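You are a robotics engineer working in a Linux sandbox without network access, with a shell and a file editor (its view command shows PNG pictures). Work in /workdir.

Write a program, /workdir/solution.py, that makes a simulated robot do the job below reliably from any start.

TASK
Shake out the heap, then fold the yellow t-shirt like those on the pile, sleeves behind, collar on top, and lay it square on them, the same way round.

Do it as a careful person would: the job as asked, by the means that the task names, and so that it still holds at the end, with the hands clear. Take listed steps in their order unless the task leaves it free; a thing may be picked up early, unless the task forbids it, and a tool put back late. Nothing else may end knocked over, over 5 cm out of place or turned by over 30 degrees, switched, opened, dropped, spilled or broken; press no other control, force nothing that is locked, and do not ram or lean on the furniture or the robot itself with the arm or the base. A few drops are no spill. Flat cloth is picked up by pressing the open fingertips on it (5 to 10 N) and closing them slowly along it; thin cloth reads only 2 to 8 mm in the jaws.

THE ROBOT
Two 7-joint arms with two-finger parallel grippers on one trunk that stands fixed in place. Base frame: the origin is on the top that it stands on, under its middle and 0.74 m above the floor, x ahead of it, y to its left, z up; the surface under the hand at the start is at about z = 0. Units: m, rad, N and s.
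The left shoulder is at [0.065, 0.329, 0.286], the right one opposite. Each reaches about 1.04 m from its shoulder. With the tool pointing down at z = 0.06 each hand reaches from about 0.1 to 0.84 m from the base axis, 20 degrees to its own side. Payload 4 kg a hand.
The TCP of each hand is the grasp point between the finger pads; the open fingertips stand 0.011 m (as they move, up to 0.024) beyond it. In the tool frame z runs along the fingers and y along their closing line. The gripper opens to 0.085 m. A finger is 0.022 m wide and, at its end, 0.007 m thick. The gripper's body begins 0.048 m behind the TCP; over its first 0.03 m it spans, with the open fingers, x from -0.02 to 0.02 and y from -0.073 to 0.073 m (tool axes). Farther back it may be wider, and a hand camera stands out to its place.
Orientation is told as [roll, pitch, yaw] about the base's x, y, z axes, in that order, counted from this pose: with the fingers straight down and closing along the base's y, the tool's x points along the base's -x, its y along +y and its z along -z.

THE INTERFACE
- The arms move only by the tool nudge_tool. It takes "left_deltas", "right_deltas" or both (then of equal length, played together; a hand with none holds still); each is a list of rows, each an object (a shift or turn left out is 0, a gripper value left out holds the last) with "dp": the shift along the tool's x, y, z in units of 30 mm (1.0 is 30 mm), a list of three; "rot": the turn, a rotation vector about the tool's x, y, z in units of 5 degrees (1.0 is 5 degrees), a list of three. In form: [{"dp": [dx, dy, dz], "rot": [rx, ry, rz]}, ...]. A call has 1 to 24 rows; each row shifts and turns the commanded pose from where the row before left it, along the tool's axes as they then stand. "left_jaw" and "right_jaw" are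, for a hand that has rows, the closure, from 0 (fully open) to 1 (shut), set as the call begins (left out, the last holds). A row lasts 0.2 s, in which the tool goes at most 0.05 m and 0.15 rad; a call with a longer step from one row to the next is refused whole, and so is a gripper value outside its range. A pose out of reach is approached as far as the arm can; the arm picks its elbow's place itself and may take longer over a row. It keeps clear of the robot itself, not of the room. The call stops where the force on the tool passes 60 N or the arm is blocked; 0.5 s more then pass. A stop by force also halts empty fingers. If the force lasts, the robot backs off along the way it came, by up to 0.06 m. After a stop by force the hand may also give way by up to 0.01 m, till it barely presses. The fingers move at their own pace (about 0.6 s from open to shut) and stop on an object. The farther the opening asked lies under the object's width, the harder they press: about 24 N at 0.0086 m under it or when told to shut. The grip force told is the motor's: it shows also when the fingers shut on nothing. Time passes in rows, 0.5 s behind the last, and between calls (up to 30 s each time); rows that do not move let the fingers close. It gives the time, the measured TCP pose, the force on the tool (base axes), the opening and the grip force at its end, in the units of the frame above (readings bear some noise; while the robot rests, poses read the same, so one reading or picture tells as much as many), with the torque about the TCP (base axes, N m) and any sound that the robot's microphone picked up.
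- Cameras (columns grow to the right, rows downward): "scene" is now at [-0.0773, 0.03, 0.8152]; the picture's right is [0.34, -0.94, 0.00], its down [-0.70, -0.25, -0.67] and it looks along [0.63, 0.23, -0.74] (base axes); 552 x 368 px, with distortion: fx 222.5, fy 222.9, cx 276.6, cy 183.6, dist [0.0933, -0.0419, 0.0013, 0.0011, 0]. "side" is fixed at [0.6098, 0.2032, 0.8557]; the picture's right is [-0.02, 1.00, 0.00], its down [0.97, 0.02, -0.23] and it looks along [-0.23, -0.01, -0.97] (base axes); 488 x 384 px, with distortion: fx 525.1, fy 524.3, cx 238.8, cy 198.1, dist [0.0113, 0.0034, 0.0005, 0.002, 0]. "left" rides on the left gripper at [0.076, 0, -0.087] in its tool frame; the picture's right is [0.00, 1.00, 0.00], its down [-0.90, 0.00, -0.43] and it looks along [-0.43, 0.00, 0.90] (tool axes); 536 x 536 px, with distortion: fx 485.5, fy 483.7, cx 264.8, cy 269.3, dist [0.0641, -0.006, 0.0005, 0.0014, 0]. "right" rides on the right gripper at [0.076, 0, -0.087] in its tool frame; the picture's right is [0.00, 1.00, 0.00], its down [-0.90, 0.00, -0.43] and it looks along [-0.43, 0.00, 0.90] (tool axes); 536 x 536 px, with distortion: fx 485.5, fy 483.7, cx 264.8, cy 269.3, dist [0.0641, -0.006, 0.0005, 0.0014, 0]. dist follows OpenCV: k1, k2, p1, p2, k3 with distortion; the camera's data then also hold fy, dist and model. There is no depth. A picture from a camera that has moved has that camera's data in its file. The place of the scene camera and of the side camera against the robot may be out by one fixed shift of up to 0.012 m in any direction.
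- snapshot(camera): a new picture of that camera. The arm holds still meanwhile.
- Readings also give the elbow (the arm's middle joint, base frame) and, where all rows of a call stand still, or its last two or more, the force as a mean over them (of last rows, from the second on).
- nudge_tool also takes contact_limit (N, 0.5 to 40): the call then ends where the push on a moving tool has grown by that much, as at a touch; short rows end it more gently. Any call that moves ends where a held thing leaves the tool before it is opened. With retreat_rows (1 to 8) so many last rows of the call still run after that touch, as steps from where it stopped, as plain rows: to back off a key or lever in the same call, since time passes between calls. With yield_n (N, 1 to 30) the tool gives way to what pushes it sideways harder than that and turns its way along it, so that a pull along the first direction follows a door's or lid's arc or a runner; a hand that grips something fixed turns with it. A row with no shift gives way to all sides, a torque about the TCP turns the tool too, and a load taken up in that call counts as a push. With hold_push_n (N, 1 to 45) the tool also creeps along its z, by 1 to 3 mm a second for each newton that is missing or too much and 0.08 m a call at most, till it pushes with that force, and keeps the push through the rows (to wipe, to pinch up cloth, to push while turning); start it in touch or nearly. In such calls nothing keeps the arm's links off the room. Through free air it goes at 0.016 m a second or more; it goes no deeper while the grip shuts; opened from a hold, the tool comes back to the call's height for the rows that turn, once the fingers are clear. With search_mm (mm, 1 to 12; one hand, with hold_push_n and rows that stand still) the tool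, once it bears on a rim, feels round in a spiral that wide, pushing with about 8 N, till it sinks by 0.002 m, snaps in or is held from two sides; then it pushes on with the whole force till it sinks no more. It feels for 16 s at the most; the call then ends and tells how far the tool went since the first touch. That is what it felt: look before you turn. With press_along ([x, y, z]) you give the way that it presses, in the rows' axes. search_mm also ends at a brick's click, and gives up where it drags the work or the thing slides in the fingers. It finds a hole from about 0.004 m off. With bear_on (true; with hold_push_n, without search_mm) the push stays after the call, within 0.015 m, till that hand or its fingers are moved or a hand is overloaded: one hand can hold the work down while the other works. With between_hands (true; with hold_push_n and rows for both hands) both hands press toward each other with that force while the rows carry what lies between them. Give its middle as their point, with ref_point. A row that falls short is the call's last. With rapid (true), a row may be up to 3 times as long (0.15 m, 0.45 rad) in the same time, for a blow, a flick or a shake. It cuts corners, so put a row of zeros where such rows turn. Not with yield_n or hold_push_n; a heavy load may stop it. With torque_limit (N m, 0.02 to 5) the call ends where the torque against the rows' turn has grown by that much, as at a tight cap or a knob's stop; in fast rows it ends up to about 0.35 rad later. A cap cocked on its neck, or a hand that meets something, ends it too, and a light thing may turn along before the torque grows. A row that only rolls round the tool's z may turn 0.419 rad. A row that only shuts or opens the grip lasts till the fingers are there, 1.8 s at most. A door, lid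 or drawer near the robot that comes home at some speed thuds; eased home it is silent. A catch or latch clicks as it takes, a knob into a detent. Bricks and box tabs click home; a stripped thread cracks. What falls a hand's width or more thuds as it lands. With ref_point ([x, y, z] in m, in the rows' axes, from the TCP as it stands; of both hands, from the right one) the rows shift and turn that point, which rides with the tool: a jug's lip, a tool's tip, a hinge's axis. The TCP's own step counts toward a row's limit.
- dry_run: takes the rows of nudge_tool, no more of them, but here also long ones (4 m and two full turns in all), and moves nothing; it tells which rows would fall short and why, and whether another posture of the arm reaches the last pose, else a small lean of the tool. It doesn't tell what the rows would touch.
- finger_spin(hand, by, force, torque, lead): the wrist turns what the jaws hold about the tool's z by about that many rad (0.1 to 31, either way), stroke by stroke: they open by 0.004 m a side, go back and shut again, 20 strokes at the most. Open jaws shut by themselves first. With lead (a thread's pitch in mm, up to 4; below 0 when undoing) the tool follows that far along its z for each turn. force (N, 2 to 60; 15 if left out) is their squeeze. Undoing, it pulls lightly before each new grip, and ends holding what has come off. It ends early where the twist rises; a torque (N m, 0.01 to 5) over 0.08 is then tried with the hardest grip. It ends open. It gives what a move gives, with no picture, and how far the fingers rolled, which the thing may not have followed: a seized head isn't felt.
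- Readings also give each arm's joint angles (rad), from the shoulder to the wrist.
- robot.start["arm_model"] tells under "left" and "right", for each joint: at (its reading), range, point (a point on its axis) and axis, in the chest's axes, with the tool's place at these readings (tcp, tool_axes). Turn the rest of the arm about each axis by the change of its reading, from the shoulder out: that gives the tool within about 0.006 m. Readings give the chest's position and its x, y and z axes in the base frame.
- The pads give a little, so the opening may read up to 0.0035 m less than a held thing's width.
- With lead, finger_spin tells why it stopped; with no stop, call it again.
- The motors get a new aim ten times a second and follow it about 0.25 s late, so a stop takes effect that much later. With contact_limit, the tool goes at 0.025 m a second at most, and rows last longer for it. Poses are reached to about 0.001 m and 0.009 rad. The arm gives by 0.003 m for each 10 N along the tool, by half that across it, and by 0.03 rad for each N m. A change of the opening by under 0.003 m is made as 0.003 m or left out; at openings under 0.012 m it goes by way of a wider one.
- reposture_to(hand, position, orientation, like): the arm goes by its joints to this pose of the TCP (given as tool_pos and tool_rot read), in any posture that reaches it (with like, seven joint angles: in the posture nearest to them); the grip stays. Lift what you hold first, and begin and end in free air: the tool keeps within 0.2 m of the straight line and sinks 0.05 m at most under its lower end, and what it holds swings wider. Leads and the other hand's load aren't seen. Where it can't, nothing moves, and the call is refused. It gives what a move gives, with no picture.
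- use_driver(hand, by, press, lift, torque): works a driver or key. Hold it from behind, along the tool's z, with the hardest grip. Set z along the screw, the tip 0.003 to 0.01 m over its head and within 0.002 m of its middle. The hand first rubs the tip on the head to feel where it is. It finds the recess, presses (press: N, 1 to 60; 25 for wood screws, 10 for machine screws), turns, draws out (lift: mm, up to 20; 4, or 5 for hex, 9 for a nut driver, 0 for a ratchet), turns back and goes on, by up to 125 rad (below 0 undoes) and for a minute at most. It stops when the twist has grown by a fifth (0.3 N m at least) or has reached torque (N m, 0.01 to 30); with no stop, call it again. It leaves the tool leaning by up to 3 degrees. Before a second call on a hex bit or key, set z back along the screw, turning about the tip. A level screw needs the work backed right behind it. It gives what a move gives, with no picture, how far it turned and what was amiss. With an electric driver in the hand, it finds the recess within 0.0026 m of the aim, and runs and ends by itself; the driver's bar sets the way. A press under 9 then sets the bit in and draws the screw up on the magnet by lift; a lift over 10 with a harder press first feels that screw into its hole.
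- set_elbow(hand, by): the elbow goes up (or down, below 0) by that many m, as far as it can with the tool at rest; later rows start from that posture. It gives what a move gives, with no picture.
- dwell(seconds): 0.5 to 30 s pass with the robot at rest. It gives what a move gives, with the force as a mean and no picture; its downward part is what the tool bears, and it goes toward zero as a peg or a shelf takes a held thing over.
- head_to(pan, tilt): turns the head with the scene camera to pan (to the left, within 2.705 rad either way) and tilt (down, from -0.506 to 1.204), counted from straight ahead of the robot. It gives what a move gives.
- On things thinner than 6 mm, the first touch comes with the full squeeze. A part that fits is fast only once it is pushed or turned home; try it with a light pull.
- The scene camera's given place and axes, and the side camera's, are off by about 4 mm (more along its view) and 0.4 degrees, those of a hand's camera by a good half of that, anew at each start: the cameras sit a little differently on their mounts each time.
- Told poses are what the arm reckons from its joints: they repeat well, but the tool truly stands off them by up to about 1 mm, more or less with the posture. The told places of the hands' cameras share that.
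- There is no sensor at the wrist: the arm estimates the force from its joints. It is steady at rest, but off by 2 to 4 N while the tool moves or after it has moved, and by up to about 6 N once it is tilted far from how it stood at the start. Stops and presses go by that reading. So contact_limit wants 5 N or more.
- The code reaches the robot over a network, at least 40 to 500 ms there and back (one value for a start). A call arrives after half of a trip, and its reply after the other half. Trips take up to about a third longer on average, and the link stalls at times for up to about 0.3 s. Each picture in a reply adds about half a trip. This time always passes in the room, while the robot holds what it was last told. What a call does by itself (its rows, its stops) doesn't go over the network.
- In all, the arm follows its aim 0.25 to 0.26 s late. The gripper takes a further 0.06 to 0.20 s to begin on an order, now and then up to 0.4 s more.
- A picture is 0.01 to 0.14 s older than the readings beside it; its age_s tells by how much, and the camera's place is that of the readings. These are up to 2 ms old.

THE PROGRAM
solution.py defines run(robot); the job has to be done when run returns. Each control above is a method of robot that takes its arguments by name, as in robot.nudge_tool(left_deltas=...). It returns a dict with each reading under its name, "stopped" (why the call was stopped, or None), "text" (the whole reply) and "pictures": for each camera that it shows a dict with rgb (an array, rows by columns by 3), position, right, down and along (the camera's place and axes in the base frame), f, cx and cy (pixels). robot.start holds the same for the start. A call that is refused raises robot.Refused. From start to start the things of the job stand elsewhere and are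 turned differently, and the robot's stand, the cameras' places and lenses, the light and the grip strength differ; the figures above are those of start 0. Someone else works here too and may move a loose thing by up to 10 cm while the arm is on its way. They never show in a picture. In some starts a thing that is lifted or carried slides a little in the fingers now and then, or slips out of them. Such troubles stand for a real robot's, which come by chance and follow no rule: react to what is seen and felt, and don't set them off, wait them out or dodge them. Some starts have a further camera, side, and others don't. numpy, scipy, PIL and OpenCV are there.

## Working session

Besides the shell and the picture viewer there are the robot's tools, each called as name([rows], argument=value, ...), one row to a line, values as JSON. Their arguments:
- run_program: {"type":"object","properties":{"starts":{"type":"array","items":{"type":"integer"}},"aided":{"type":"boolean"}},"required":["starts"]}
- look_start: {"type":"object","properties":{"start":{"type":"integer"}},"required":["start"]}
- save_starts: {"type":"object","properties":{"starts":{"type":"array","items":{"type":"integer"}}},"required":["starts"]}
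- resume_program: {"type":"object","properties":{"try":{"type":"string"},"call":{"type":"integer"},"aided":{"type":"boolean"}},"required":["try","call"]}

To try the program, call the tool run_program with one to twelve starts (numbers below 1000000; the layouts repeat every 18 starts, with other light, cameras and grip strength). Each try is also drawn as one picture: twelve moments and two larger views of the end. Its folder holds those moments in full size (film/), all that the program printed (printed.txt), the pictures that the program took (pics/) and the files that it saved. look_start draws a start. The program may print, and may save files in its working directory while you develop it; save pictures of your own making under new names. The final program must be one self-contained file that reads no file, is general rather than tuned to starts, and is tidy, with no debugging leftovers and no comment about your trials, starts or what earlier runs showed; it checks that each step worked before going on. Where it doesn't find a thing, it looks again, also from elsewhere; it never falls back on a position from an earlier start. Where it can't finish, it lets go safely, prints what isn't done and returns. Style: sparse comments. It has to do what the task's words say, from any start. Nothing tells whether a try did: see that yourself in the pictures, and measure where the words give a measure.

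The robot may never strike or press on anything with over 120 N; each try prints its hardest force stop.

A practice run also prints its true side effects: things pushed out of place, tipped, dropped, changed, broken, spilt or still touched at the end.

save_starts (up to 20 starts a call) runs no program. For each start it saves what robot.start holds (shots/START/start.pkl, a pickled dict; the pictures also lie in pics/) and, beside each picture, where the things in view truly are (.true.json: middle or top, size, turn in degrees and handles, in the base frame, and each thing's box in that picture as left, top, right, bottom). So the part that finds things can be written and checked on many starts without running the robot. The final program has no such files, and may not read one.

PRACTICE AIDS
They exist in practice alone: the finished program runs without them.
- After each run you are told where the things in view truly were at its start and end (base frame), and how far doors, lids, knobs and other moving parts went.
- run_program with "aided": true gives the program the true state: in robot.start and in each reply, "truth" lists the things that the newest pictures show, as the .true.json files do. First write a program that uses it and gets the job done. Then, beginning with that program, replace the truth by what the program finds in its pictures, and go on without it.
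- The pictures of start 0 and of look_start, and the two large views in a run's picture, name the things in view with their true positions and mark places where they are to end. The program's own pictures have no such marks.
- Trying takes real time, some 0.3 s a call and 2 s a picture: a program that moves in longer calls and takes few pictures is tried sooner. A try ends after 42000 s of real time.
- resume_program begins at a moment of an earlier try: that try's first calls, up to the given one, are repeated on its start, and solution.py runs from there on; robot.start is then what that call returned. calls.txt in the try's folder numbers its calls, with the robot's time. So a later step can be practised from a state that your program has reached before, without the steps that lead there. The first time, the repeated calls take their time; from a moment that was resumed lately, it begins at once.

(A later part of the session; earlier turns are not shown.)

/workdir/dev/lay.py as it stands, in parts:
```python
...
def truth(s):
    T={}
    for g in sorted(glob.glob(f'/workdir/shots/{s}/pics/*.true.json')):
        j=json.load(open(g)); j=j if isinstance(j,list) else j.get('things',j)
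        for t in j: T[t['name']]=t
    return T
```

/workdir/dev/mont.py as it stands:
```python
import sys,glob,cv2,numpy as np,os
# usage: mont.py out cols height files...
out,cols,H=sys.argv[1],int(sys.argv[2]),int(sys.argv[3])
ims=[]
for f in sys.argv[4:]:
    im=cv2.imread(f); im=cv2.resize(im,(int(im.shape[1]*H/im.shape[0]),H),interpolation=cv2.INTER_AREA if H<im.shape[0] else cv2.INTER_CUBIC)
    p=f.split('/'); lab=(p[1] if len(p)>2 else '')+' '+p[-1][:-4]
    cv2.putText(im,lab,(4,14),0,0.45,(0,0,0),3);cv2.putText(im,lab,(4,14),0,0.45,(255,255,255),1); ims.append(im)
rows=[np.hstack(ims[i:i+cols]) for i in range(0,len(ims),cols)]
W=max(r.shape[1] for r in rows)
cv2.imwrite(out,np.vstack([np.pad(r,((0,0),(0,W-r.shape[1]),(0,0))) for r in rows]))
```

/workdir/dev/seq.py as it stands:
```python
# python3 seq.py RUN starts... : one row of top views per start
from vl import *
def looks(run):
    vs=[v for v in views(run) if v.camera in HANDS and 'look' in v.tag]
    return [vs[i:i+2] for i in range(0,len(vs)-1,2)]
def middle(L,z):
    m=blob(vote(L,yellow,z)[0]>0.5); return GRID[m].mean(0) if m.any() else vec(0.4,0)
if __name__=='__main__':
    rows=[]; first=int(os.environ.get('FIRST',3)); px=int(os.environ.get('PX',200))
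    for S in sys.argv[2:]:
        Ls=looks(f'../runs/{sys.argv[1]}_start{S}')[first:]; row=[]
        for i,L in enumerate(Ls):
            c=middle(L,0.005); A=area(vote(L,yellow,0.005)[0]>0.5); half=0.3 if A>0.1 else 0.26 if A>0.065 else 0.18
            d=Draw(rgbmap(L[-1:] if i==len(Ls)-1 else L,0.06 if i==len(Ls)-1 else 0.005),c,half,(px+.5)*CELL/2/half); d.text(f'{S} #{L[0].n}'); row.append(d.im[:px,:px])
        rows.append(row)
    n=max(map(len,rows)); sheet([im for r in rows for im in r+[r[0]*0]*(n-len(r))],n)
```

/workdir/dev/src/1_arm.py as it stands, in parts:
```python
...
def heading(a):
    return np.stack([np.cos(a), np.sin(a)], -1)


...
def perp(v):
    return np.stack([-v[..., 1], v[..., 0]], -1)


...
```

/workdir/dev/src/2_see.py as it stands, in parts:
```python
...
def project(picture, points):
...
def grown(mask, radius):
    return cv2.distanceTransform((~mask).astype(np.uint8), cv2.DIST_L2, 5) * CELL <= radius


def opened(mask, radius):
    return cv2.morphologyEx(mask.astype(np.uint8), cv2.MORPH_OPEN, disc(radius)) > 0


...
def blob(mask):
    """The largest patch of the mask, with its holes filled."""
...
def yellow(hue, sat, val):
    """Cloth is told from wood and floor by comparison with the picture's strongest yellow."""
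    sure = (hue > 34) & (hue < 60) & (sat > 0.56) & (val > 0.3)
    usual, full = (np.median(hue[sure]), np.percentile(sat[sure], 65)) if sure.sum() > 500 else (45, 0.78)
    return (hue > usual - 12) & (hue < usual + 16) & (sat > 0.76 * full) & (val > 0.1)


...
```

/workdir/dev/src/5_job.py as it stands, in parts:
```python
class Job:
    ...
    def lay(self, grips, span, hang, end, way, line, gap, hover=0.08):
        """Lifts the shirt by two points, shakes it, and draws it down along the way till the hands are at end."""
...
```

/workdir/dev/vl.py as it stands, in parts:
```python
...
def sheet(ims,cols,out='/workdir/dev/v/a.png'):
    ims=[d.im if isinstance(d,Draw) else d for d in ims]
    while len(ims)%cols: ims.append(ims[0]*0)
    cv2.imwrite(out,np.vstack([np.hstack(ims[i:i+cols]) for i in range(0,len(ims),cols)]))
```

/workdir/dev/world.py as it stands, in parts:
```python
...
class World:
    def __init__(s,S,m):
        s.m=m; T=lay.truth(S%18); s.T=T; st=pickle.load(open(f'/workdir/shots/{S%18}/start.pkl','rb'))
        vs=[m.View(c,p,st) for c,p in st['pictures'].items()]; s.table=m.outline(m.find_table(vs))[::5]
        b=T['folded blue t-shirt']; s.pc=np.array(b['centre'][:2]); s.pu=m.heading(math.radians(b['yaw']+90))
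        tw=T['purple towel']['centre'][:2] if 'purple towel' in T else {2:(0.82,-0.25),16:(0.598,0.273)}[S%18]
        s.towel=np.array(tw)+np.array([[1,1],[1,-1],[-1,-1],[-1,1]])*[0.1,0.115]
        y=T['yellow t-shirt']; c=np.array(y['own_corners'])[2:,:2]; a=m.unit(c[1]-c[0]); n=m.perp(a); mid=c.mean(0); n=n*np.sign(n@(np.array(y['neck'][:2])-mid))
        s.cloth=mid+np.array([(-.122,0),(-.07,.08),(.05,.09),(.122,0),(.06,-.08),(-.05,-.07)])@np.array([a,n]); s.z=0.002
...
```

View /workdir/dev/v/b.png

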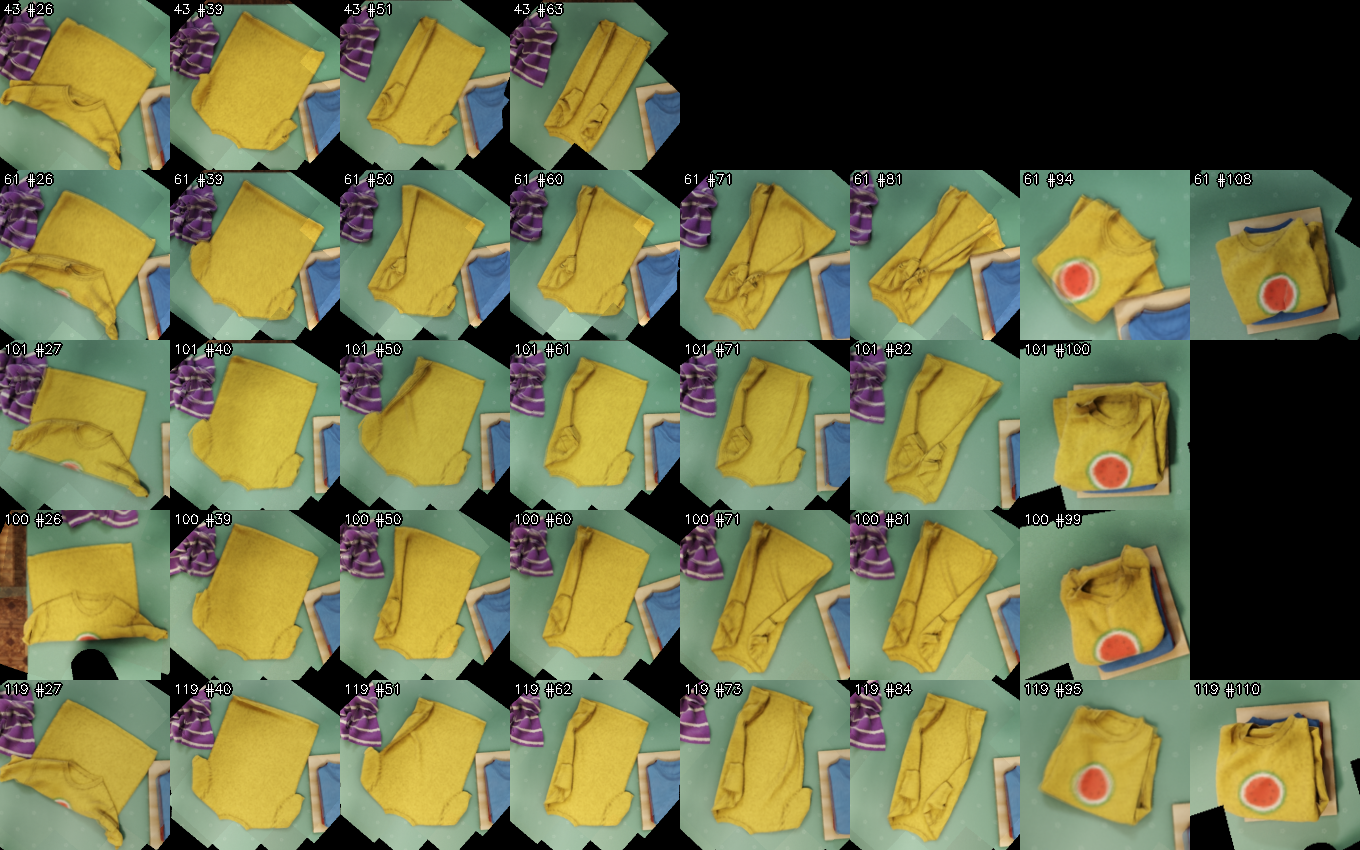

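View /workdir/dev/v/c.png

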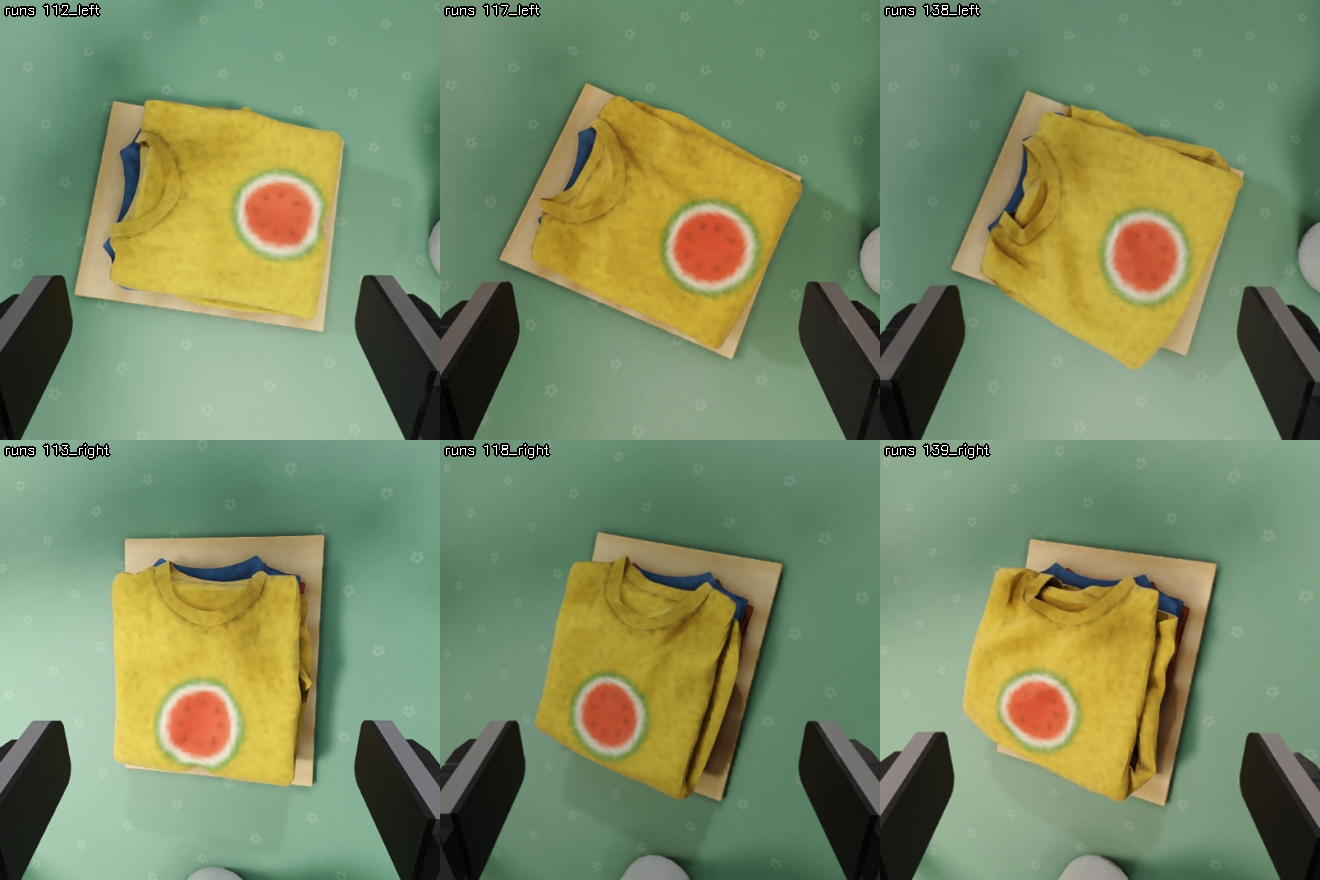

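```bash
cd /workdir/dev; cat > lg.py <<'E'
import sys,re,json,numpy as np
def calls(run):
    out=[]
    for line in open(run+'/log.txt'):
        m=re.match(r'(\d+) \[(.*?)\|(\d+)\] (\w+) (\S*) (\d+)(.*)',line)
        if m: out.append(dict(n=int(m[1]),t=float(m[2]),real=int(m[3]),kind=m[4],who=m[5],rows=int(m[6]),extra=m[7].strip()))
        m=re.match(r'\s+([lr]) (\[.*?\]) (\[.*?\]) F(\[.*?\]) w(\S+) q(\[.*?\])',line)
        if m: out[-1][m[1]]=dict(p=np.array(json.loads(m[2])),o=json.loads(m[3]),F=json.loads(m[4]),w=float(m[5]),q=np.array(json.loads(m[6])))
    return out
if __name__=='__main__':
    t=0; a,b=(int(sys.argv[2]),int(sys.argv[3])) if len(sys.argv)>2 else (0,999)
    for c in calls('../runs/'+sys.argv[1]):
        if a<=c['n']<=b: print(c['n'],'%.1f'%(c['t']-t),c['kind'][:1],'/'.join(c['who'].split('/')[-2:])[-16:],c['rows'],*[f"|{' '.join('%d'%round(x*1000) for x in c[h]['p'])} {' '.join(map(str,c[h]['o']))} F{c[h]['F'][2]:.0f} w{c[h]['w']*1000:.1f} q{' '.join('%.1f'%x for x in c[h]['q'])}" for h in 'lr'],c['extra'][:90])
        t=c['t']
E
python3 lg.py 008_start43 1 72
```

```text
1 3.2 n look/travel 11 |320 526 474 200 24 -5 F-2 w85.2 q-0.9 -0.1 0.1 1.5 -0.4 1.6 0.6 |380 -224 472 -150 15 20 F-2 w85.2 q-0.5 -0.2 -0.4 1.6 -0.4 1.5 0.6 
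5 6.2 n look/travel 12 |256 -134 387 112 9 -32 F1 w85.2 q0.2 0.2 -1.1 1.7 0.1 0.8 -0.1 |296 -342 394 -156 16 27 F-2 w85.2 q-0.8 -0.2 -0.1 1.9 -0.5 1.6 1.2 
6 5.0 r ook/raise_elbows 0 |257 -133 386 112 10 -31 F-0 w85.2 q1.2 0.1 0.1 1.7 -0.1 0.8 0.2 |296 -342 394 -156 16 27 F-2 w85.2 q-0.8 -0.2 -0.1 1.9 -0.5 1.6 1.2 
9 4.8 n look/travel 5 |510 139 466 153 22 -19 F-0 w85.2 q0.7 0.1 0.5 1.4 -0.3 1.2 0.3 |513 -64 468 -143 20 29 F-0 w85.2 q-0.3 0.2 -0.8 1.4 -0.2 1.1 0.2 
10 3.5 r ook/raise_elbows 0 |511 140 468 153 23 -19 F-0 w85.2 q0.2 0.1 -0.1 1.4 -0.2 1.2 0.2 |513 -65 467 -143 20 29 F-0 w85.2 q-0.3 0.2 -0.8 1.4 -0.2 1.1 0.2 
11 3.0 r ook/raise_elbows 0 |511 140 468 153 23 -19 F-0 w85.2 q0.2 0.1 -0.1 1.4 -0.2 1.2 0.2 |514 -65 467 -143 20 29 F1 w85.2 q0.1 0.1 -0.3 1.4 -0.3 1.1 0.3 
14 5.3 n pinch/travel 4 |447 149 156 217 3 -3 F-0 w35.7 q0.8 0.4 0.5 1.9 -0.3 0.8 -0.7 |581 -27 157 -143 -3 4 F-2 w35.1 q0.4 0.8 -0.2 1.1 0.1 1.2 0.1 
17 3.6 n lay/pinch 5 |447 149 29 217 3 -3 F0 w35.7 q0.6 0.7 0.3 2.0 -0.5 0.5 -0.6 |580 -26 29 -143 -3 4 F2 w35.1 q0.4 1.0 -0.2 1.2 0.1 1.0 0.1 
18 2.3 n lay/pinch 5 |458 135 26 217 3 -4 F4 w34.8 q0.7 0.7 0.3 1.9 -0.5 0.5 -0.6 |571 -13 24 -143 -3 4 F3 w35.7 q0.4 1.0 -0.2 1.2 0.1 0.9 0.1 
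19 2.0 n lay/pinch 1 |460 133 28 217 3 -4 F8 w2.7 q0.7 0.7 0.3 1.9 -0.5 0.5 -0.6 |569 -10 26 -143 -3 4 F4 w2.4 q0.4 1.0 -0.2 1.2 0.1 0.9 0.1 
20 4.8 n shake_out/lay 19 |511 231 378 150 0 0 F-2 w2.7 q0.5 0.4 0.5 1.2 -0.2 1.6 0.5 |309 -112 378 -210 0 0 F1 w2.4 q0.6 0.0 -0.1 1.6 0.0 1.5 -1.2 
21 2.9 n shake_out/lay 6 |511 232 379 150 0 0 F-1 w2.7 q0.5 0.4 0.5 1.2 -0.2 1.6 0.5 |310 -112 378 -210 0 0 F-1 w2.4 q0.6 0.0 -0.1 1.6 0.0 1.5 -1.2 
22 4.4 n shake_out/lay 17 |360 324 32 150 4 -14 F0 w2.4 q-0.3 0.6 -0.1 2.4 -0.8 0.3 1.6 |156 -19 32 -210 11 -14 F2 w2.4 q1.5 0.7 0.1 2.1 0.3 0.7 -2.2 
23 2.2 n lay/let_go 6 |336 338 112 150 4 -14 F-2 w29.7 q-0.2 0.3 0.1 2.4 -0.6 0.6 1.3 |131 -6 112 -210 7 -8 F-0 w30.3 q1.5 0.4 -0.0 2.0 0.2 0.8 -2.1 
24 3.5 n look/travel 5 |367 144 468 143 20 -22 F-0 w84.9 q0.0 -0.2 -0.2 1.7 -0.3 1.3 0.4 |370 -8 467 -131 17 26 F-2 w85.2 q1.3 -0.1 0.6 1.6 -0.1 1.1 0.1 
25 2.8 r ook/raise_elbows 0 |367 145 467 143 20 -22 F-0 w84.9 q0.0 -0.2 -0.2 1.7 -0.3 1.3 0.4 |371 -10 466 -131 17 26 F-1 w85.2 q0.7 -0.1 0.0 1.5 -0.2 1.1 0.2 
28 6.1 n pinch/travel 6 |592 116 107 240 -4 2 F-1 w30.3 q0.6 0.9 0.4 1.2 -0.3 1.2 -1.2 |445 -123 106 -120 -4 2 F0 w30.0 q0.5 0.6 0.1 1.8 -0.1 0.8 0.7 
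31 3.3 n lay/pinch 4 |593 116 29 240 -4 2 F-0 w30.3 q0.6 1.0 0.4 1.3 -0.3 1.0 -1.2 |445 -122 29 -120 -4 2 F1 w30.0 q0.5 0.7 0.0 1.8 -0.1 0.6 0.7 
32 1.8 n lay/pinch 5 |581 122 25 240 -3 2 F5 w30.9 q0.6 1.0 0.4 1.3 -0.4 1.0 -1.2 |434 -115 25 -120 -4 2 F5 w30.3 q0.5 0.7 0.0 1.9 -0.1 0.6 0.7 
33 2.1 n lay/pinch 1 |579 123 25 240 -4 2 F8 w3.6 q0.6 1.0 0.4 1.3 -0.3 1.0 -1.2 |432 -114 26 -120 -4 2 F7 w3.6 q0.5 0.7 0.0 1.9 -0.1 0.6 0.7 
34 3.7 n lay_from_hem/lay 14 |420 196 493 241 14 0 F-2 w3.3 q0.8 0.0 0.4 1.3 0.1 1.6 -1.5 |282 -54 496 -118 7 7 F-1 w3.6 q0.8 0.0 -0.1 1.3 0.0 1.7 0.2 
35 2.5 n lay_from_hem/lay 6 |420 197 493 242 14 0 F-2 w3.3 q0.9 0.0 0.5 1.3 0.1 1.6 -1.5 |282 -53 496 -118 7 7 F-1 w3.6 q0.8 0.0 -0.1 1.3 0.0 1.7 0.2 
36 5.4 n lay_from_hem/lay 23 |624 76 30 242 3 14 F2 w3.3 q0.8 1.1 0.6 1.0 -0.3 1.2 -1.4 |491 -171 30 -118 -18 14 F-2 w3.6 q0.1 0.9 -0.1 1.5 -0.3 1.0 1.1 
37 2.8 n lay/let_go 6 |649 62 108 242 3 14 F-1 w30.3 q0.7 1.1 0.6 0.8 -0.3 1.4 -1.4 |515 -185 109 -118 -18 14 F-0 w29.7 q0.1 0.8 -0.0 1.4 -0.3 1.2 1.1 
38 3.4 n look/travel 6 |355 136 464 141 20 -23 F-1 w84.9 q0.9 -0.3 0.3 1.7 -0.1 1.2 0.2 |361 -22 466 -131 16 27 F-2 w85.2 q0.4 -0.1 -0.2 1.6 -0.2 1.1 0.3 
41 4.4 n pinch/travel 6 |346 264 105 151 -2 -4 F1 w30.3 q0.6 0.4 0.6 2.3 -0.5 0.6 0.8 |625 92 108 -200 8 -8 F-2 w30.3 q0.8 1.2 0.2 0.5 0.0 1.4 -1.0 
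44 3.0 n fold_side/pinch 4 |346 264 28 151 -2 -4 F-0 w30.3 q0.4 0.6 0.3 2.3 -0.8 0.4 1.1 |625 92 31 -200 8 -8 F1 w30.3 q0.8 1.2 0.2 0.6 0.0 1.3 -1.1 
45 2.2 n fold_side/pinch 5 |339 251 26 152 -2 -4 F5 w30.0 q0.4 0.6 0.3 2.4 -0.8 0.3 1.1 |620 79 28 -200 8 -8 F3 w30.9 q0.8 1.2 0.2 0.8 0.0 1.2 -1.1 
46 5.8 n fold_side/pinch 1 |339 250 26 152 -2 -4 F5 w4.5 q0.4 0.6 0.3 2.4 -0.8 0.3 1.1 |620 79 27 -200 8 -8 F4 w3.6 q0.8 1.2 0.2 0.8 0.0 1.2 -1.1 
47 3.3 n d_side/fold_over 8 |280 143 36 152 13 25 F-1 w4.5 q1.8 0.9 0.9 2.2 -0.4 0.6 -0.1 |580 -2 34 -200 13 25 F-0 w3.3 q0.2 0.9 -0.3 1.7 -0.4 0.2 -0.3 
48 1.9 n fold_over/let_go 6 |266 118 116 152 13 25 F-2 w30.3 q1.9 0.8 1.1 2.1 -0.3 0.9 -0.2 |567 -26 114 -200 14 25 F-1 w30.3 q0.2 0.7 -0.2 1.7 -0.4 0.4 -0.4 
49 3.1 n look/travel 5 |360 129 467 141 20 -23 F0 w85.2 q2.9 0.3 2.8 1.7 -0.5 1.3 0.6 |362 -27 464 -131 17 26 F-1 w84.9 q0.2 -0.1 -0.4 1.6 -0.2 1.1 0.3 
50 8.2 r ook/raise_elbows 0 |360 129 468 141 19 -23 F-1 w85.2 q0.3 -0.2 -0.0 1.7 -0.3 1.2 0.3 |362 -27 464 -131 17 26 F-0 w84.9 q0.2 -0.1 -0.4 1.6 -0.2 1.1 0.3 
53 4.4 n pinch/travel 5 |188 -33 104 151 3 4 F-1 w29.7 q1.0 0.5 -0.4 1.9 0.4 0.8 -1.1 |482 -180 106 -209 2 4 F-1 w30.3 q0.2 0.6 -0.1 1.9 -0.0 0.7 -0.8 
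56 3.5 n fold_side/pinch 4 |188 -34 28 151 3 4 F0 w29.7 q1.1 0.7 -0.3 2.0 0.5 0.6 -1.2 |483 -180 28 -209 2 4 F0 w30.3 q0.2 0.7 -0.1 1.9 -0.0 0.5 -0.8 
57 1.8 n fold_side/pinch 5 |195 -22 25 150 2 4 F4 w30.0 q1.0 0.7 -0.3 2.0 0.5 0.6 -1.2 |491 -168 25 -209 2 4 F7 w31.2 q0.3 0.7 -0.1 1.9 -0.0 0.5 -0.8 
58 5.7 n fold_side/pinch 1 |197 -20 26 150 3 4 F7 w3.9 q1.0 0.7 -0.3 2.0 0.5 0.6 -1.2 |492 -164 26 -209 2 4 F6 w2.4 q0.3 0.7 -0.1 1.9 -0.0 0.5 -0.8 
59 3.1 n d_side/fold_over 7 |260 92 37 150 -14 -25 F1 w3.6 q-0.2 0.8 -0.8 2.4 0.4 0.2 -0.3 |537 -87 34 -209 -14 -25 F-0 w2.4 q0.7 1.2 0.1 0.9 0.1 1.5 -1.1 
60 2.0 n fold_over/let_go 6 |273 117 117 150 -14 -25 F2 w29.7 q-0.5 0.7 -1.1 2.3 0.3 0.5 -0.3 |549 -62 114 -209 -11 -20 F-0 w30.0 q0.6 1.1 0.1 0.8 0.1 1.6 -1.1 
61 2.6 n look/travel 5 |362 128 467 141 20 -23 F-1 w84.9 q-1.4 0.4 -2.3 1.7 0.3 1.2 -0.2 |367 -29 466 -132 17 26 F-2 w84.9 q0.4 -0.1 -0.2 1.6 -0.2 1.1 0.2 
62 6.7 r ook/raise_elbows 0 |363 126 468 141 20 -23 F1 w84.9 q0.3 -0.2 -0.1 1.7 -0.3 1.2 0.3 |367 -28 465 -132 17 26 F-2 w84.9 q0.4 -0.1 -0.2 1.6 -0.2 1.1 0.2 
65 6.3 n pinch/travel 11 |257 203 108 44 -15 -21 F3 w42.3 q2.4 -0.6 2.1 2.4 0.2 0.6 1.9 |181 72 108 -119 11 11 F-0 w42.3 q1.2 0.5 -0.3 2.1 0.7 0.4 -1.0 
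68 2.6 n shoulders/pinch 4 |257 203 32 44 -16 -21 F2 w42.3 q2.6 -0.8 2.4 2.4 0.5 0.3 1.8 |181 71 34 -119 11 11 F0 w42.3 q1.4 0.6 0.1 2.2 0.9 0.2 -1.2 
69 1.7 n shoulders/pinch 5 |275 191 28 44 -16 -21 F2 w42.3 q2.6 -0.8 2.4 2.4 0.4 0.4 1.8 |201 63 26 -119 11 12 F3 w42.3 q1.4 0.6 0.1 2.2 0.9 0.1 -1.2 
70 5.9 n shoulders/pinch 1 |275 192 30 44 -15 -22 F5 w4.5 q2.6 -0.8 2.4 2.4 0.5 0.4 1.8 |203 63 29 -119 12 12 F10 w6.3 q1.4 0.6 0.1 2.2 0.9 0.1 -1.2 
71 4.3 n retry/t1 13 |486 74 399 44 -1 -24 F-1 w4.5 q2.7 -0.5 1.9 1.3 0.2 1.4 1.7 |418 -56 397 -119 10 14 F-2 w5.1 q-0.0 0.2 -0.8 1.5 0.0 1.3 0.4 
72 2.4 n retry/t1 12 |576 26 499 44 6 -28 F1 w3.9 q3.1 -0.8 1.7 0.6 0.7 1.7 1.6 |515 -109 502 -119 14 14 F-3 w5.1 q-0.0 0.3 -0.7 0.9 0.1 1.6 0.5 left hand out of reach, approached as far as the arm can: row 4 (row 4: joint 1 at its end
```

```bash
cd /workdir/dev; python3 lg.py 008_start46 63 92; python3 lg.py 008_start65 76 90; grep -h "# p" ../runs/008_start{46,65}/log.txt
```

```text
64 2.6 n pinch/travel 5 |278 196 108 232 -9 -19 F1 w34.8 q0.1 0.3 -0.0 2.4 -0.6 0.6 -0.5 |215 67 105 -111 4 -2 F2 w35.2 q1.0 0.6 -0.3 1.9 0.3 0.8 -0.4 
67 1.9 n shoulders/pinch 4 |279 195 33 232 -9 -19 F1 w34.8 q-0.0 0.6 -0.2 2.4 -0.9 0.3 -0.2 |216 66 30 -111 4 -1 F1 w35.2 q1.1 0.7 -0.2 1.9 0.4 0.6 -0.4 
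68 1.6 n shoulders/pinch 5 |294 187 28 232 -9 -19 F4 w34.8 q0.0 0.6 -0.2 2.4 -0.9 0.3 -0.2 |232 62 26 -111 4 -1 F6 w35.2 q1.1 0.7 -0.2 1.9 0.4 0.6 -0.4 
69 2.2 n shoulders/pinch 1 |295 187 29 232 -9 -19 F7 w2.9 q0.0 0.6 -0.2 2.4 -0.9 0.3 -0.2 |233 62 27 -111 5 -1 F7 w4.0 q1.1 0.7 -0.2 1.9 0.4 0.6 -0.4 
70 4.3 n cross/fold_over 18 |628 51 44 232 -11 -1 F2 w2.9 q0.5 1.2 0.3 0.7 -0.4 1.4 -1.2 |585 -81 42 -111 -25 19 F2 w3.6 q0.0 1.2 -0.6 0.8 0.1 1.4 0.8 
71 1.9 n fold_over/let_go 6 |654 42 123 232 -7 -1 F0 w29.6 q0.5 1.1 0.3 0.6 -0.3 1.6 -1.2 |612 -91 122 -111 -25 19 F-0 w29.6 q0.1 1.2 -0.6 0.6 0.1 1.7 0.8 
72 2.9 n look/travel 5 |508 90 468 148 22 -21 F0 w84.8 q0.4 0.1 0.0 1.4 -0.2 1.2 0.2 |508 -118 468 -147 21 27 F1 w84.8 q-0.3 0.1 -0.6 1.4 -0.3 1.1 0.4 
73 1.6 r ook/raise_elbows 0 |508 90 468 148 22 -20 F0 w84.8 q0.4 0.1 0.0 1.4 -0.2 1.2 0.2 |509 -116 467 -147 21 27 F1 w84.8 q-0.1 0.1 -0.3 1.4 -0.4 1.1 0.4 
76 4.5 n pinch/travel 8 |644 48 112 69 -13 -6 F-0 w48.0 q0.3 1.2 -0.2 0.5 0.0 1.6 1.5 |594 -79 110 -299 -6 9 F0 w48.0 q0.8 1.0 0.9 1.2 -0.9 1.4 -1.9 
79 2.7 n t2/pinch 4 |643 48 38 69 -13 -6 F0 w48.0 q0.3 1.2 -0.2 0.6 0.1 1.5 1.5 |594 -79 38 -299 -6 10 F1 w48.0 q0.7 1.1 0.9 1.2 -1.0 1.3 -1.9 
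80 1.7 n t2/pinch 5 |619 55 29 69 -13 -6 F1 w48.0 q0.3 1.2 -0.2 0.8 0.1 1.3 1.5 |570 -69 29 -299 -6 10 F1 w48.0 q0.8 1.1 0.9 1.4 -1.0 1.2 -1.8 
81 1.8 n t2/pinch 1 |620 55 33 69 -13 -6 F7 w8.1 q0.3 1.2 -0.2 0.8 0.1 1.3 1.5 |571 -67 34 -299 -6 10 F7 w8.1 q0.8 1.1 0.9 1.4 -1.0 1.2 -1.8 
82 6.1 n t2 23 |209 -205 283 108 7 -7 F-1 w7.5 q1.2 0.5 -0.3 1.3 0.2 1.2 -0.2 |257 -335 281 -260 -7 7 F-1 w6.8 q1.3 -0.5 1.0 2.1 0.2 1.4 -1.8 
84 3.6 n t2 12 |374 -152 99 108 -26 -18 F1 w7.5 q0.5 1.0 -0.5 1.2 -0.2 1.1 0.6 |419 -283 98 -260 -32 3 F-0 w6.8 q2.6 -1.0 2.2 1.6 0.5 1.5 -2.0 
86 2.7 n t2/let_go 6 |400 -143 177 108 -26 -18 F1 w40.4 q0.5 0.9 -0.5 1.1 -0.2 1.3 0.5 |445 -275 177 -260 -32 3 F-0 w39.6 q2.7 -1.0 2.1 1.4 0.5 1.7 -2.0 
87 2.7 n look/travel 6 |322 -153 337 117 11 -31 F0 w85.2 q0.7 0.2 -0.4 1.7 -0.0 0.7 0.1 |364 -301 345 -163 15 17 F1 w85.2 q1.8 -0.9 0.8 2.0 0.7 1.5 -0.8 
88 6.8 r ook/raise_elbows 0 |322 -153 337 117 11 -31 F-0 w85.2 q0.7 0.2 -0.4 1.7 -0.0 0.7 0.1 |362 -298 344 -163 16 16 F1 w85.2 q-0.3 -0.2 -0.0 2.0 -0.4 1.2 0.7 
77 5.2 n pinch/travel 8 |645 40 111 69 -13 -6 F-1 w48.4 q0.3 1.2 -0.1 0.5 -0.1 1.6 1.5 |599 -93 109 -300 -6 9 F0 w48.0 q0.7 1.0 0.9 1.2 -0.9 1.4 -1.9 
80 3.4 n t2/pinch 4 |645 40 39 69 -13 -6 F0 w48.4 q0.3 1.2 -0.1 0.6 -0.0 1.5 1.5 |599 -93 37 -299 -6 9 F-0 w48.0 q0.7 1.1 0.9 1.3 -1.0 1.3 -1.8 
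81 1.9 n t2/pinch 5 |621 46 27 69 -12 -6 F5 w48.8 q0.3 1.2 -0.1 0.8 -0.0 1.3 1.6 |577 -83 26 -299 -5 9 F5 w48.4 q0.8 1.1 0.9 1.4 -1.0 1.2 -1.8 
82 1.7 n t2/pinch 1 |620 46 31 69 -12 -6 F11 w7.2 q0.3 1.2 -0.1 0.8 -0.0 1.3 1.6 |576 -79 30 -299 -6 10 F11 w6.8 q0.8 1.1 0.9 1.4 -1.0 1.2 -1.8 
83 6.0 n t2 21 |223 -193 272 91 0 -7 F-1 w6.0 q1.1 0.5 -0.2 1.3 0.1 1.2 0.2 |229 -327 272 -278 -7 14 F-1 w5.6 q1.2 -0.5 1.0 2.2 0.2 1.3 -2.1 
85 4.3 n t2 12 |400 -185 86 91 -34 -8 F1 w6.0 q0.7 1.2 -0.3 0.6 -0.2 1.6 0.8 |403 -321 85 -277 -34 12 F3 w5.6 q2.5 -1.0 2.2 1.6 0.4 1.4 -2.1 
87 3.5 n t2/let_go 6 |427 -186 164 91 -21 -5 F-1 w40.0 q0.7 1.1 -0.3 0.6 -0.1 1.6 0.7 |430 -322 163 -278 -34 12 F0 w40.8 q2.5 -0.9 2.2 1.4 0.4 1.6 -2.1 
88 3.3 n look/travel 7 |319 -176 334 116 11 -32 F-2 w85.2 q0.9 0.3 -0.2 1.6 -0.1 0.7 0.1 |354 -370 345 -169 17 23 F-1 w85.2 q1.5 -1.0 0.8 2.0 0.6 1.4 -0.6 
89 5.7 r ook/raise_elbows 0 |319 -176 334 116 11 -32 F-2 w85.2 q0.9 0.3 -0.2 1.6 -0.1 0.7 0.1 |358 -372 347 -169 17 23 F-0 w85.2 q-0.3 -0.1 0.3 1.9 -0.5 1.3 0.9 
# pile [ 0.33808343 -0.23516378] [0.94923542 0.31456656] 0.05985314685314685 0.21450506154169532 0.18213141407467875
# packet -0.02199999999999995 0.19900000000000023 [-0.008 -0.008]
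# pile [ 0.33342627 -0.25666437] [0.99920011 0.03998933] 0.04937583892617449 0.21782455675608348 0.18177550723993452
# packet -0.02099999999999995 0.19500000000000023 [-0.012 -0.015]
```

```bash
cd /workdir/dev; for s in 46 65 83 64 47 28; do echo $s $(grep "truth" ../runs/008_start$s/log.txt | awk '{print $(NF-1)"/"$NF}'); done; grep -h -A1 "^# frame" ../runs/008_start{46,65,64,83,47,28}/log.txt | grep -v "^--" | cut -c1-150; python3 mont.py v/c.png 3 440 $(for s in 46 65 83; do ls ../runs/008_start$s/pics/*left.png | sed -n 11p; done) $(for s in 46 65 83; do ls ../runs/008_start$s/pics/*right.png | sed -n 11p; done); ls ../runs/008_start46/film
```

```text
46 0.21/0.111 0.66/0.04 0.93/0.03 0.73/0.039 0.53/0.039 0.27/0.038 0.08/0.296 0.24/0.109 0.26/0.092
65 0.2/0.111 0.65/0.032 0.95/0.036 0.73/0.039 0.54/0.038 0.27/0.037 0.09/0.297 0.25/0.105 0.27/0.085
83 0.2/0.111 0.68/0.038 0.92/0.033 0.73/0.042 0.52/0.042 0.27/0.046 0.14/0.303 0.23/0.107 0.24/0.111
64 0.21/0.111 0.62/0.048 0.91/0.034 0.72/0.039 0.52/0.038 0.28/0.045 0.15/0.286 0.25/0.098 0.27/0.09
47 0.2/0.111 0.65/0.035 0.94/0.031 0.73/0.034 0.52/0.037 0.1/0.498 0.32/0.274 0.29/0.094 0.29/0.095
28 0.21/0.111 0.68/0.037 0.94/0.023 0.76/0.03 0.56/0.03 0.11/0.511 0.39/0.288 0.33/0.106 0.33/0.097
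# frame [ 0.626 -0.016] -20.3 moved [0.198 0.001] 
#  sides [85 87 93 94 94 94 92 92 92 92] [162 158 159 161 163 163 201 210 197 175] 
# frame [ 0.627 -0.02 ] -21.1 moved [ 0.198 -0.001] 
#  sides [87 89 95 95 94 94 91 91 90 90] [92 94 95 93 93 91 90 90 91 89] 
# frame [ 0.623 -0.024] -20.6 moved [ 0.199 -0.001] 
#  sides [89 89 91 91 91 89 86 88 88 90] [160 160 160 161 160 160 190 188 197 165] 
# frame [ 0.624 -0.028] -20.7 moved [ 0.197 -0.003] 
#  sides [94 93 94 93 93 92 91 91 93 93] [95 98 98 96 92 90 90 90 88 86] 
# frame [ 0.634 -0.021] -25.4 moved [0.197 0.001] 
#  sides [ 95 103  91  81  84  85  84  85  86  84] [161 159 160 164 163 164 205 198 201 163] 
# frame [ 0.635 -0.025] -25.0 moved [ 0.198 -0.005] 
#  sides [ 95 108  98  86  88  91  90  91  92  91] [93 96 97 96 92 89 88 87 85 82] 
# frame [ 0.631 -0.028] -20.7 moved [ 0.197 -0.   ] 
#  sides [87 89 93 93 92 92 90 90 94 89] [158 161 161 161 161 163 193 206 198 166] 
# frame [ 0.636 -0.026] -20.1 moved [0.196 0.001] 
#  sides [83 85 90 92 93 91 91 91 94 92] [97 97 94 90 87 85 83 82 80 80] 
# frame [ 0.628 -0.028] -20.0 moved [0.196 0.001] 
#  sides [82 85 85 85 87 86 84 85 87 85] [159 161 160 160 160 162 191 193 197 169] 
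# frame [ 0.629 -0.032] -20.4 moved [ 0.198 -0.002] 
#  sides [87 87 89 89 89 90 87 87 87 88] [89 90 91 89 89 87 84 84 84 84] 
# frame [ 0.624 -0.004] -23.4 moved [0.198 0.001] 
#  sides [106 103 101  99  97  95  93  93 104  89] [161 165 158 157 159 161 198 209 191 175] 
# frame [ 0.627 -0.003] -23.6 moved [0.198 0.003] 
#  sides [102 100  99  97  95  93  89  89 100  86] [94 96 96 96 96 94 91 91 91 89] 
00_0s.png
01_7s.png
02_27s.png
03_42s.png
04_63s.png
05_78s.png
06_99s.png
07_114s.png
08_137s.png
09_158s.png
10_174s.png
11_187s.png
```

View /workdir/dev/v/c.png

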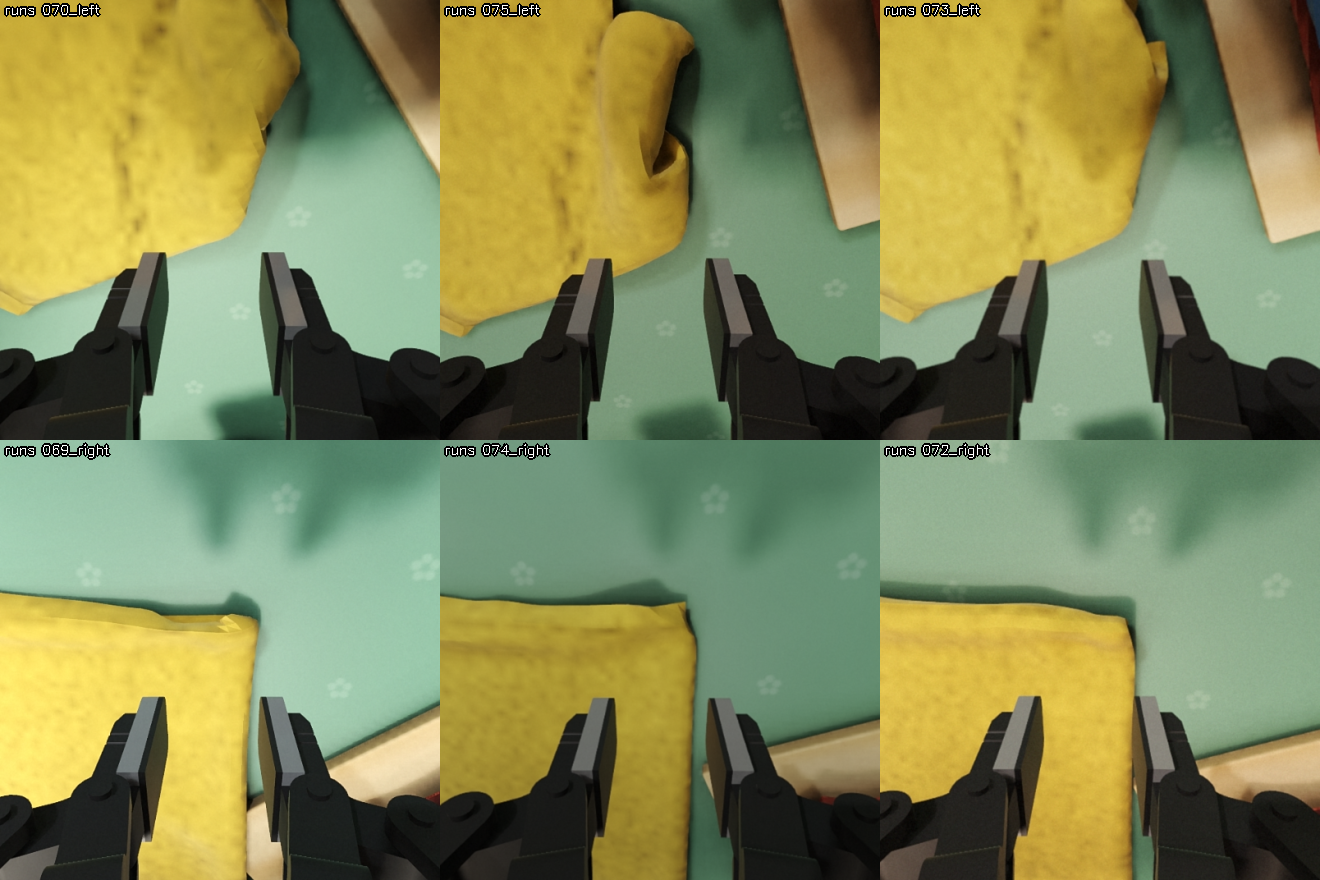

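View /workdir/runs/008_start46/film.png

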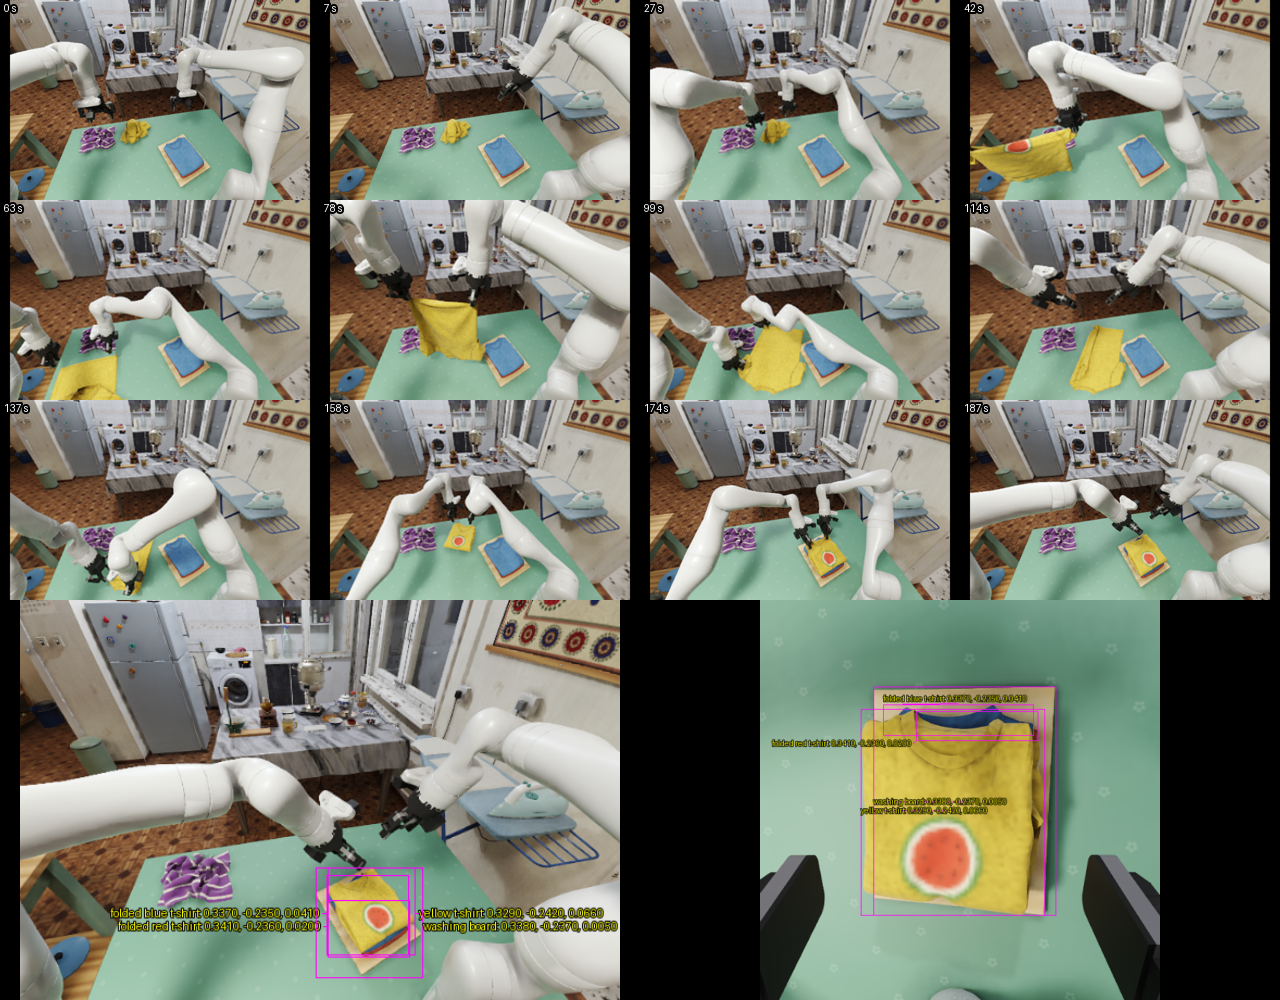

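```bash
cd /workdir/dev; cat > hm.py <<'E'
# stereo height map of the last look: python3 hm.py RUN starts...
from seq import *
def sweep(L,c,u,half,zs,res=0.001):
    n=int(2*half/res); a=half-(np.arange(n)+.5)*res
    XY=c+a[:,None,None]*u+a[None,:,None]*perp(u); sc=[]; cols=[]
    G=[]
    for v in L:
        g=np.log(v.picture['rgb'].astype(np.float32).sum(2)+10); G.append(cv2.GaussianBlur(g,(0,0),0.8)-cv2.GaussianBlur(g,(0,0),5))
    for z in zs:
        P=[project(v.picture,np.dstack([XY,np.full((n,n),z)]))[0].astype(np.float32) for v in L]
        A,B=[cv2.remap(g,p,None,cv2.INTER_LINEAR) for g,p in zip(G,P)]; A=np.clip(A,-.04,.04); B=np.clip(B,-.04,.04)
        f=lambda x:cv2.GaussianBlur(x,(0,0),4)
        C=[cv2.remap(np.ascontiguousarray(v.picture['rgb']),p,None,cv2.INTER_LINEAR).astype(np.float32) for v,p in zip(L,P)]
        ch=[x/(x.sum(2,keepdims=True)+1) for x in C]
        sc.append(f(A*B)/np.sqrt(f(A*A)*f(B*B)+1e-12)-f(np.minimum(np.abs(ch[0]-ch[1]).sum(2),0.3))*2); cols.append(((C[0]+C[1])/2).astype(np.uint8))
    sc=np.array(sc); cost=1-sc; tot=0
    for ax in (1,2):
        for rev in (1,-1):
            X=np.moveaxis(cost,ax,0)[::rev].copy()
            for i in range(1,n):
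                p=X[i-1]; m=p.min(0); q=np.minimum(p,m+4.0); q[1:]=np.minimum(q[1:],p[:-1]+0.5); q[:-1]=np.minimum(q[:-1],p[1:]+0.5); X[i]+=q-m
            tot=tot+np.moveaxis(X[::rev],0,ax)
    k=tot.argmin(0); return zs[k],np.take_along_axis(np.array(cols),k[None,...,None],0)[0],XY
if __name__=='__main__':
    ims=[];hs=[]
    for S in sys.argv[2:]:
        b=lay.truth(int(S)%18)['folded blue t-shirt']; c=np.array(b['centre'][:2]); u=heading(math.radians(b['yaw']+90))
        L=looks(f'../runs/{sys.argv[1]}_start{S}')[-1]; Z,col,XY=sweep(L,c,u,0.16,np.arange(0.0,0.115,0.0015))
        hsv=cv2.split(cv2.cvtColor(col.astype(np.float32)/255,cv2.COLOR_RGB2HSV)); m=blob(opened(yellow(*hsv),0.004))
        p=XY[m]-c; a,t=p@u,p@perp(u); zz=Z[m&~grown(~m,0.02)]-0.052
        print(S,'edges vs pile (mm, + sticks out): collar %.0f fold %.0f left %.0f right %.0f'%(a.max()*1e3-114.5,-a.min()*1e3-114.5,t.max()*1e3-94.5,-t.min()*1e3-94.5),'fill %.2f'%(m.sum()*1e-6/np.ptp(a)/np.ptp(t)),'thick p5/50/95',(np.percentile(zz,[5,50,95])*1e3).round())
        h=cv2.applyColorMap(np.uint8(np.clip((Z-0.05)/0.05,0,1)*255),cv2.COLORMAP_TURBO); h[~m]=0; im=col[...,::-1].copy()
        for x in (im,h): cv2.rectangle(x,(160-94,160-114),(160+94,160+114),(255,255,255),1)
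        cv2.putText(im,S,(3,15),0,0.5,(0,0,0),2); ims+=[im,h] if os.environ.get('H') else [im]
    sheet(ims,4)
E
H=1 python3 hm.py 008 46 65 64 83 119 82
```

```text
46 edges vs pile (mm, + sticks out): collar -9 fold 4 left 4 right 16 fill 0.70 thick p5/50/95 [31. 38. 42.]
65 edges vs pile (mm, + sticks out): collar -5 fold 7 left 3 right 20 fill 0.89 thick p5/50/95 [-16.  24.  28.]
64 edges vs pile (mm, + sticks out): collar -28 fold 28 left 10 right 3 fill 0.66 thick p5/50/95 [-11.  26.  35.]
83 edges vs pile (mm, + sticks out): collar -6 fold -21 left 23 right 10 fill 0.66 thick p5/50/95 [-20.  38.  62.]
119 edges vs pile (mm, + sticks out): collar -25 fold 22 left 36 right 20 fill 0.66 thick p5/50/95 [-10.  26.  36.]
82 edges vs pile (mm, + sticks out): collar -3 fold -7 left 12 right 18 fill 0.65 thick p5/50/95 [-28.  35.  46.]
```

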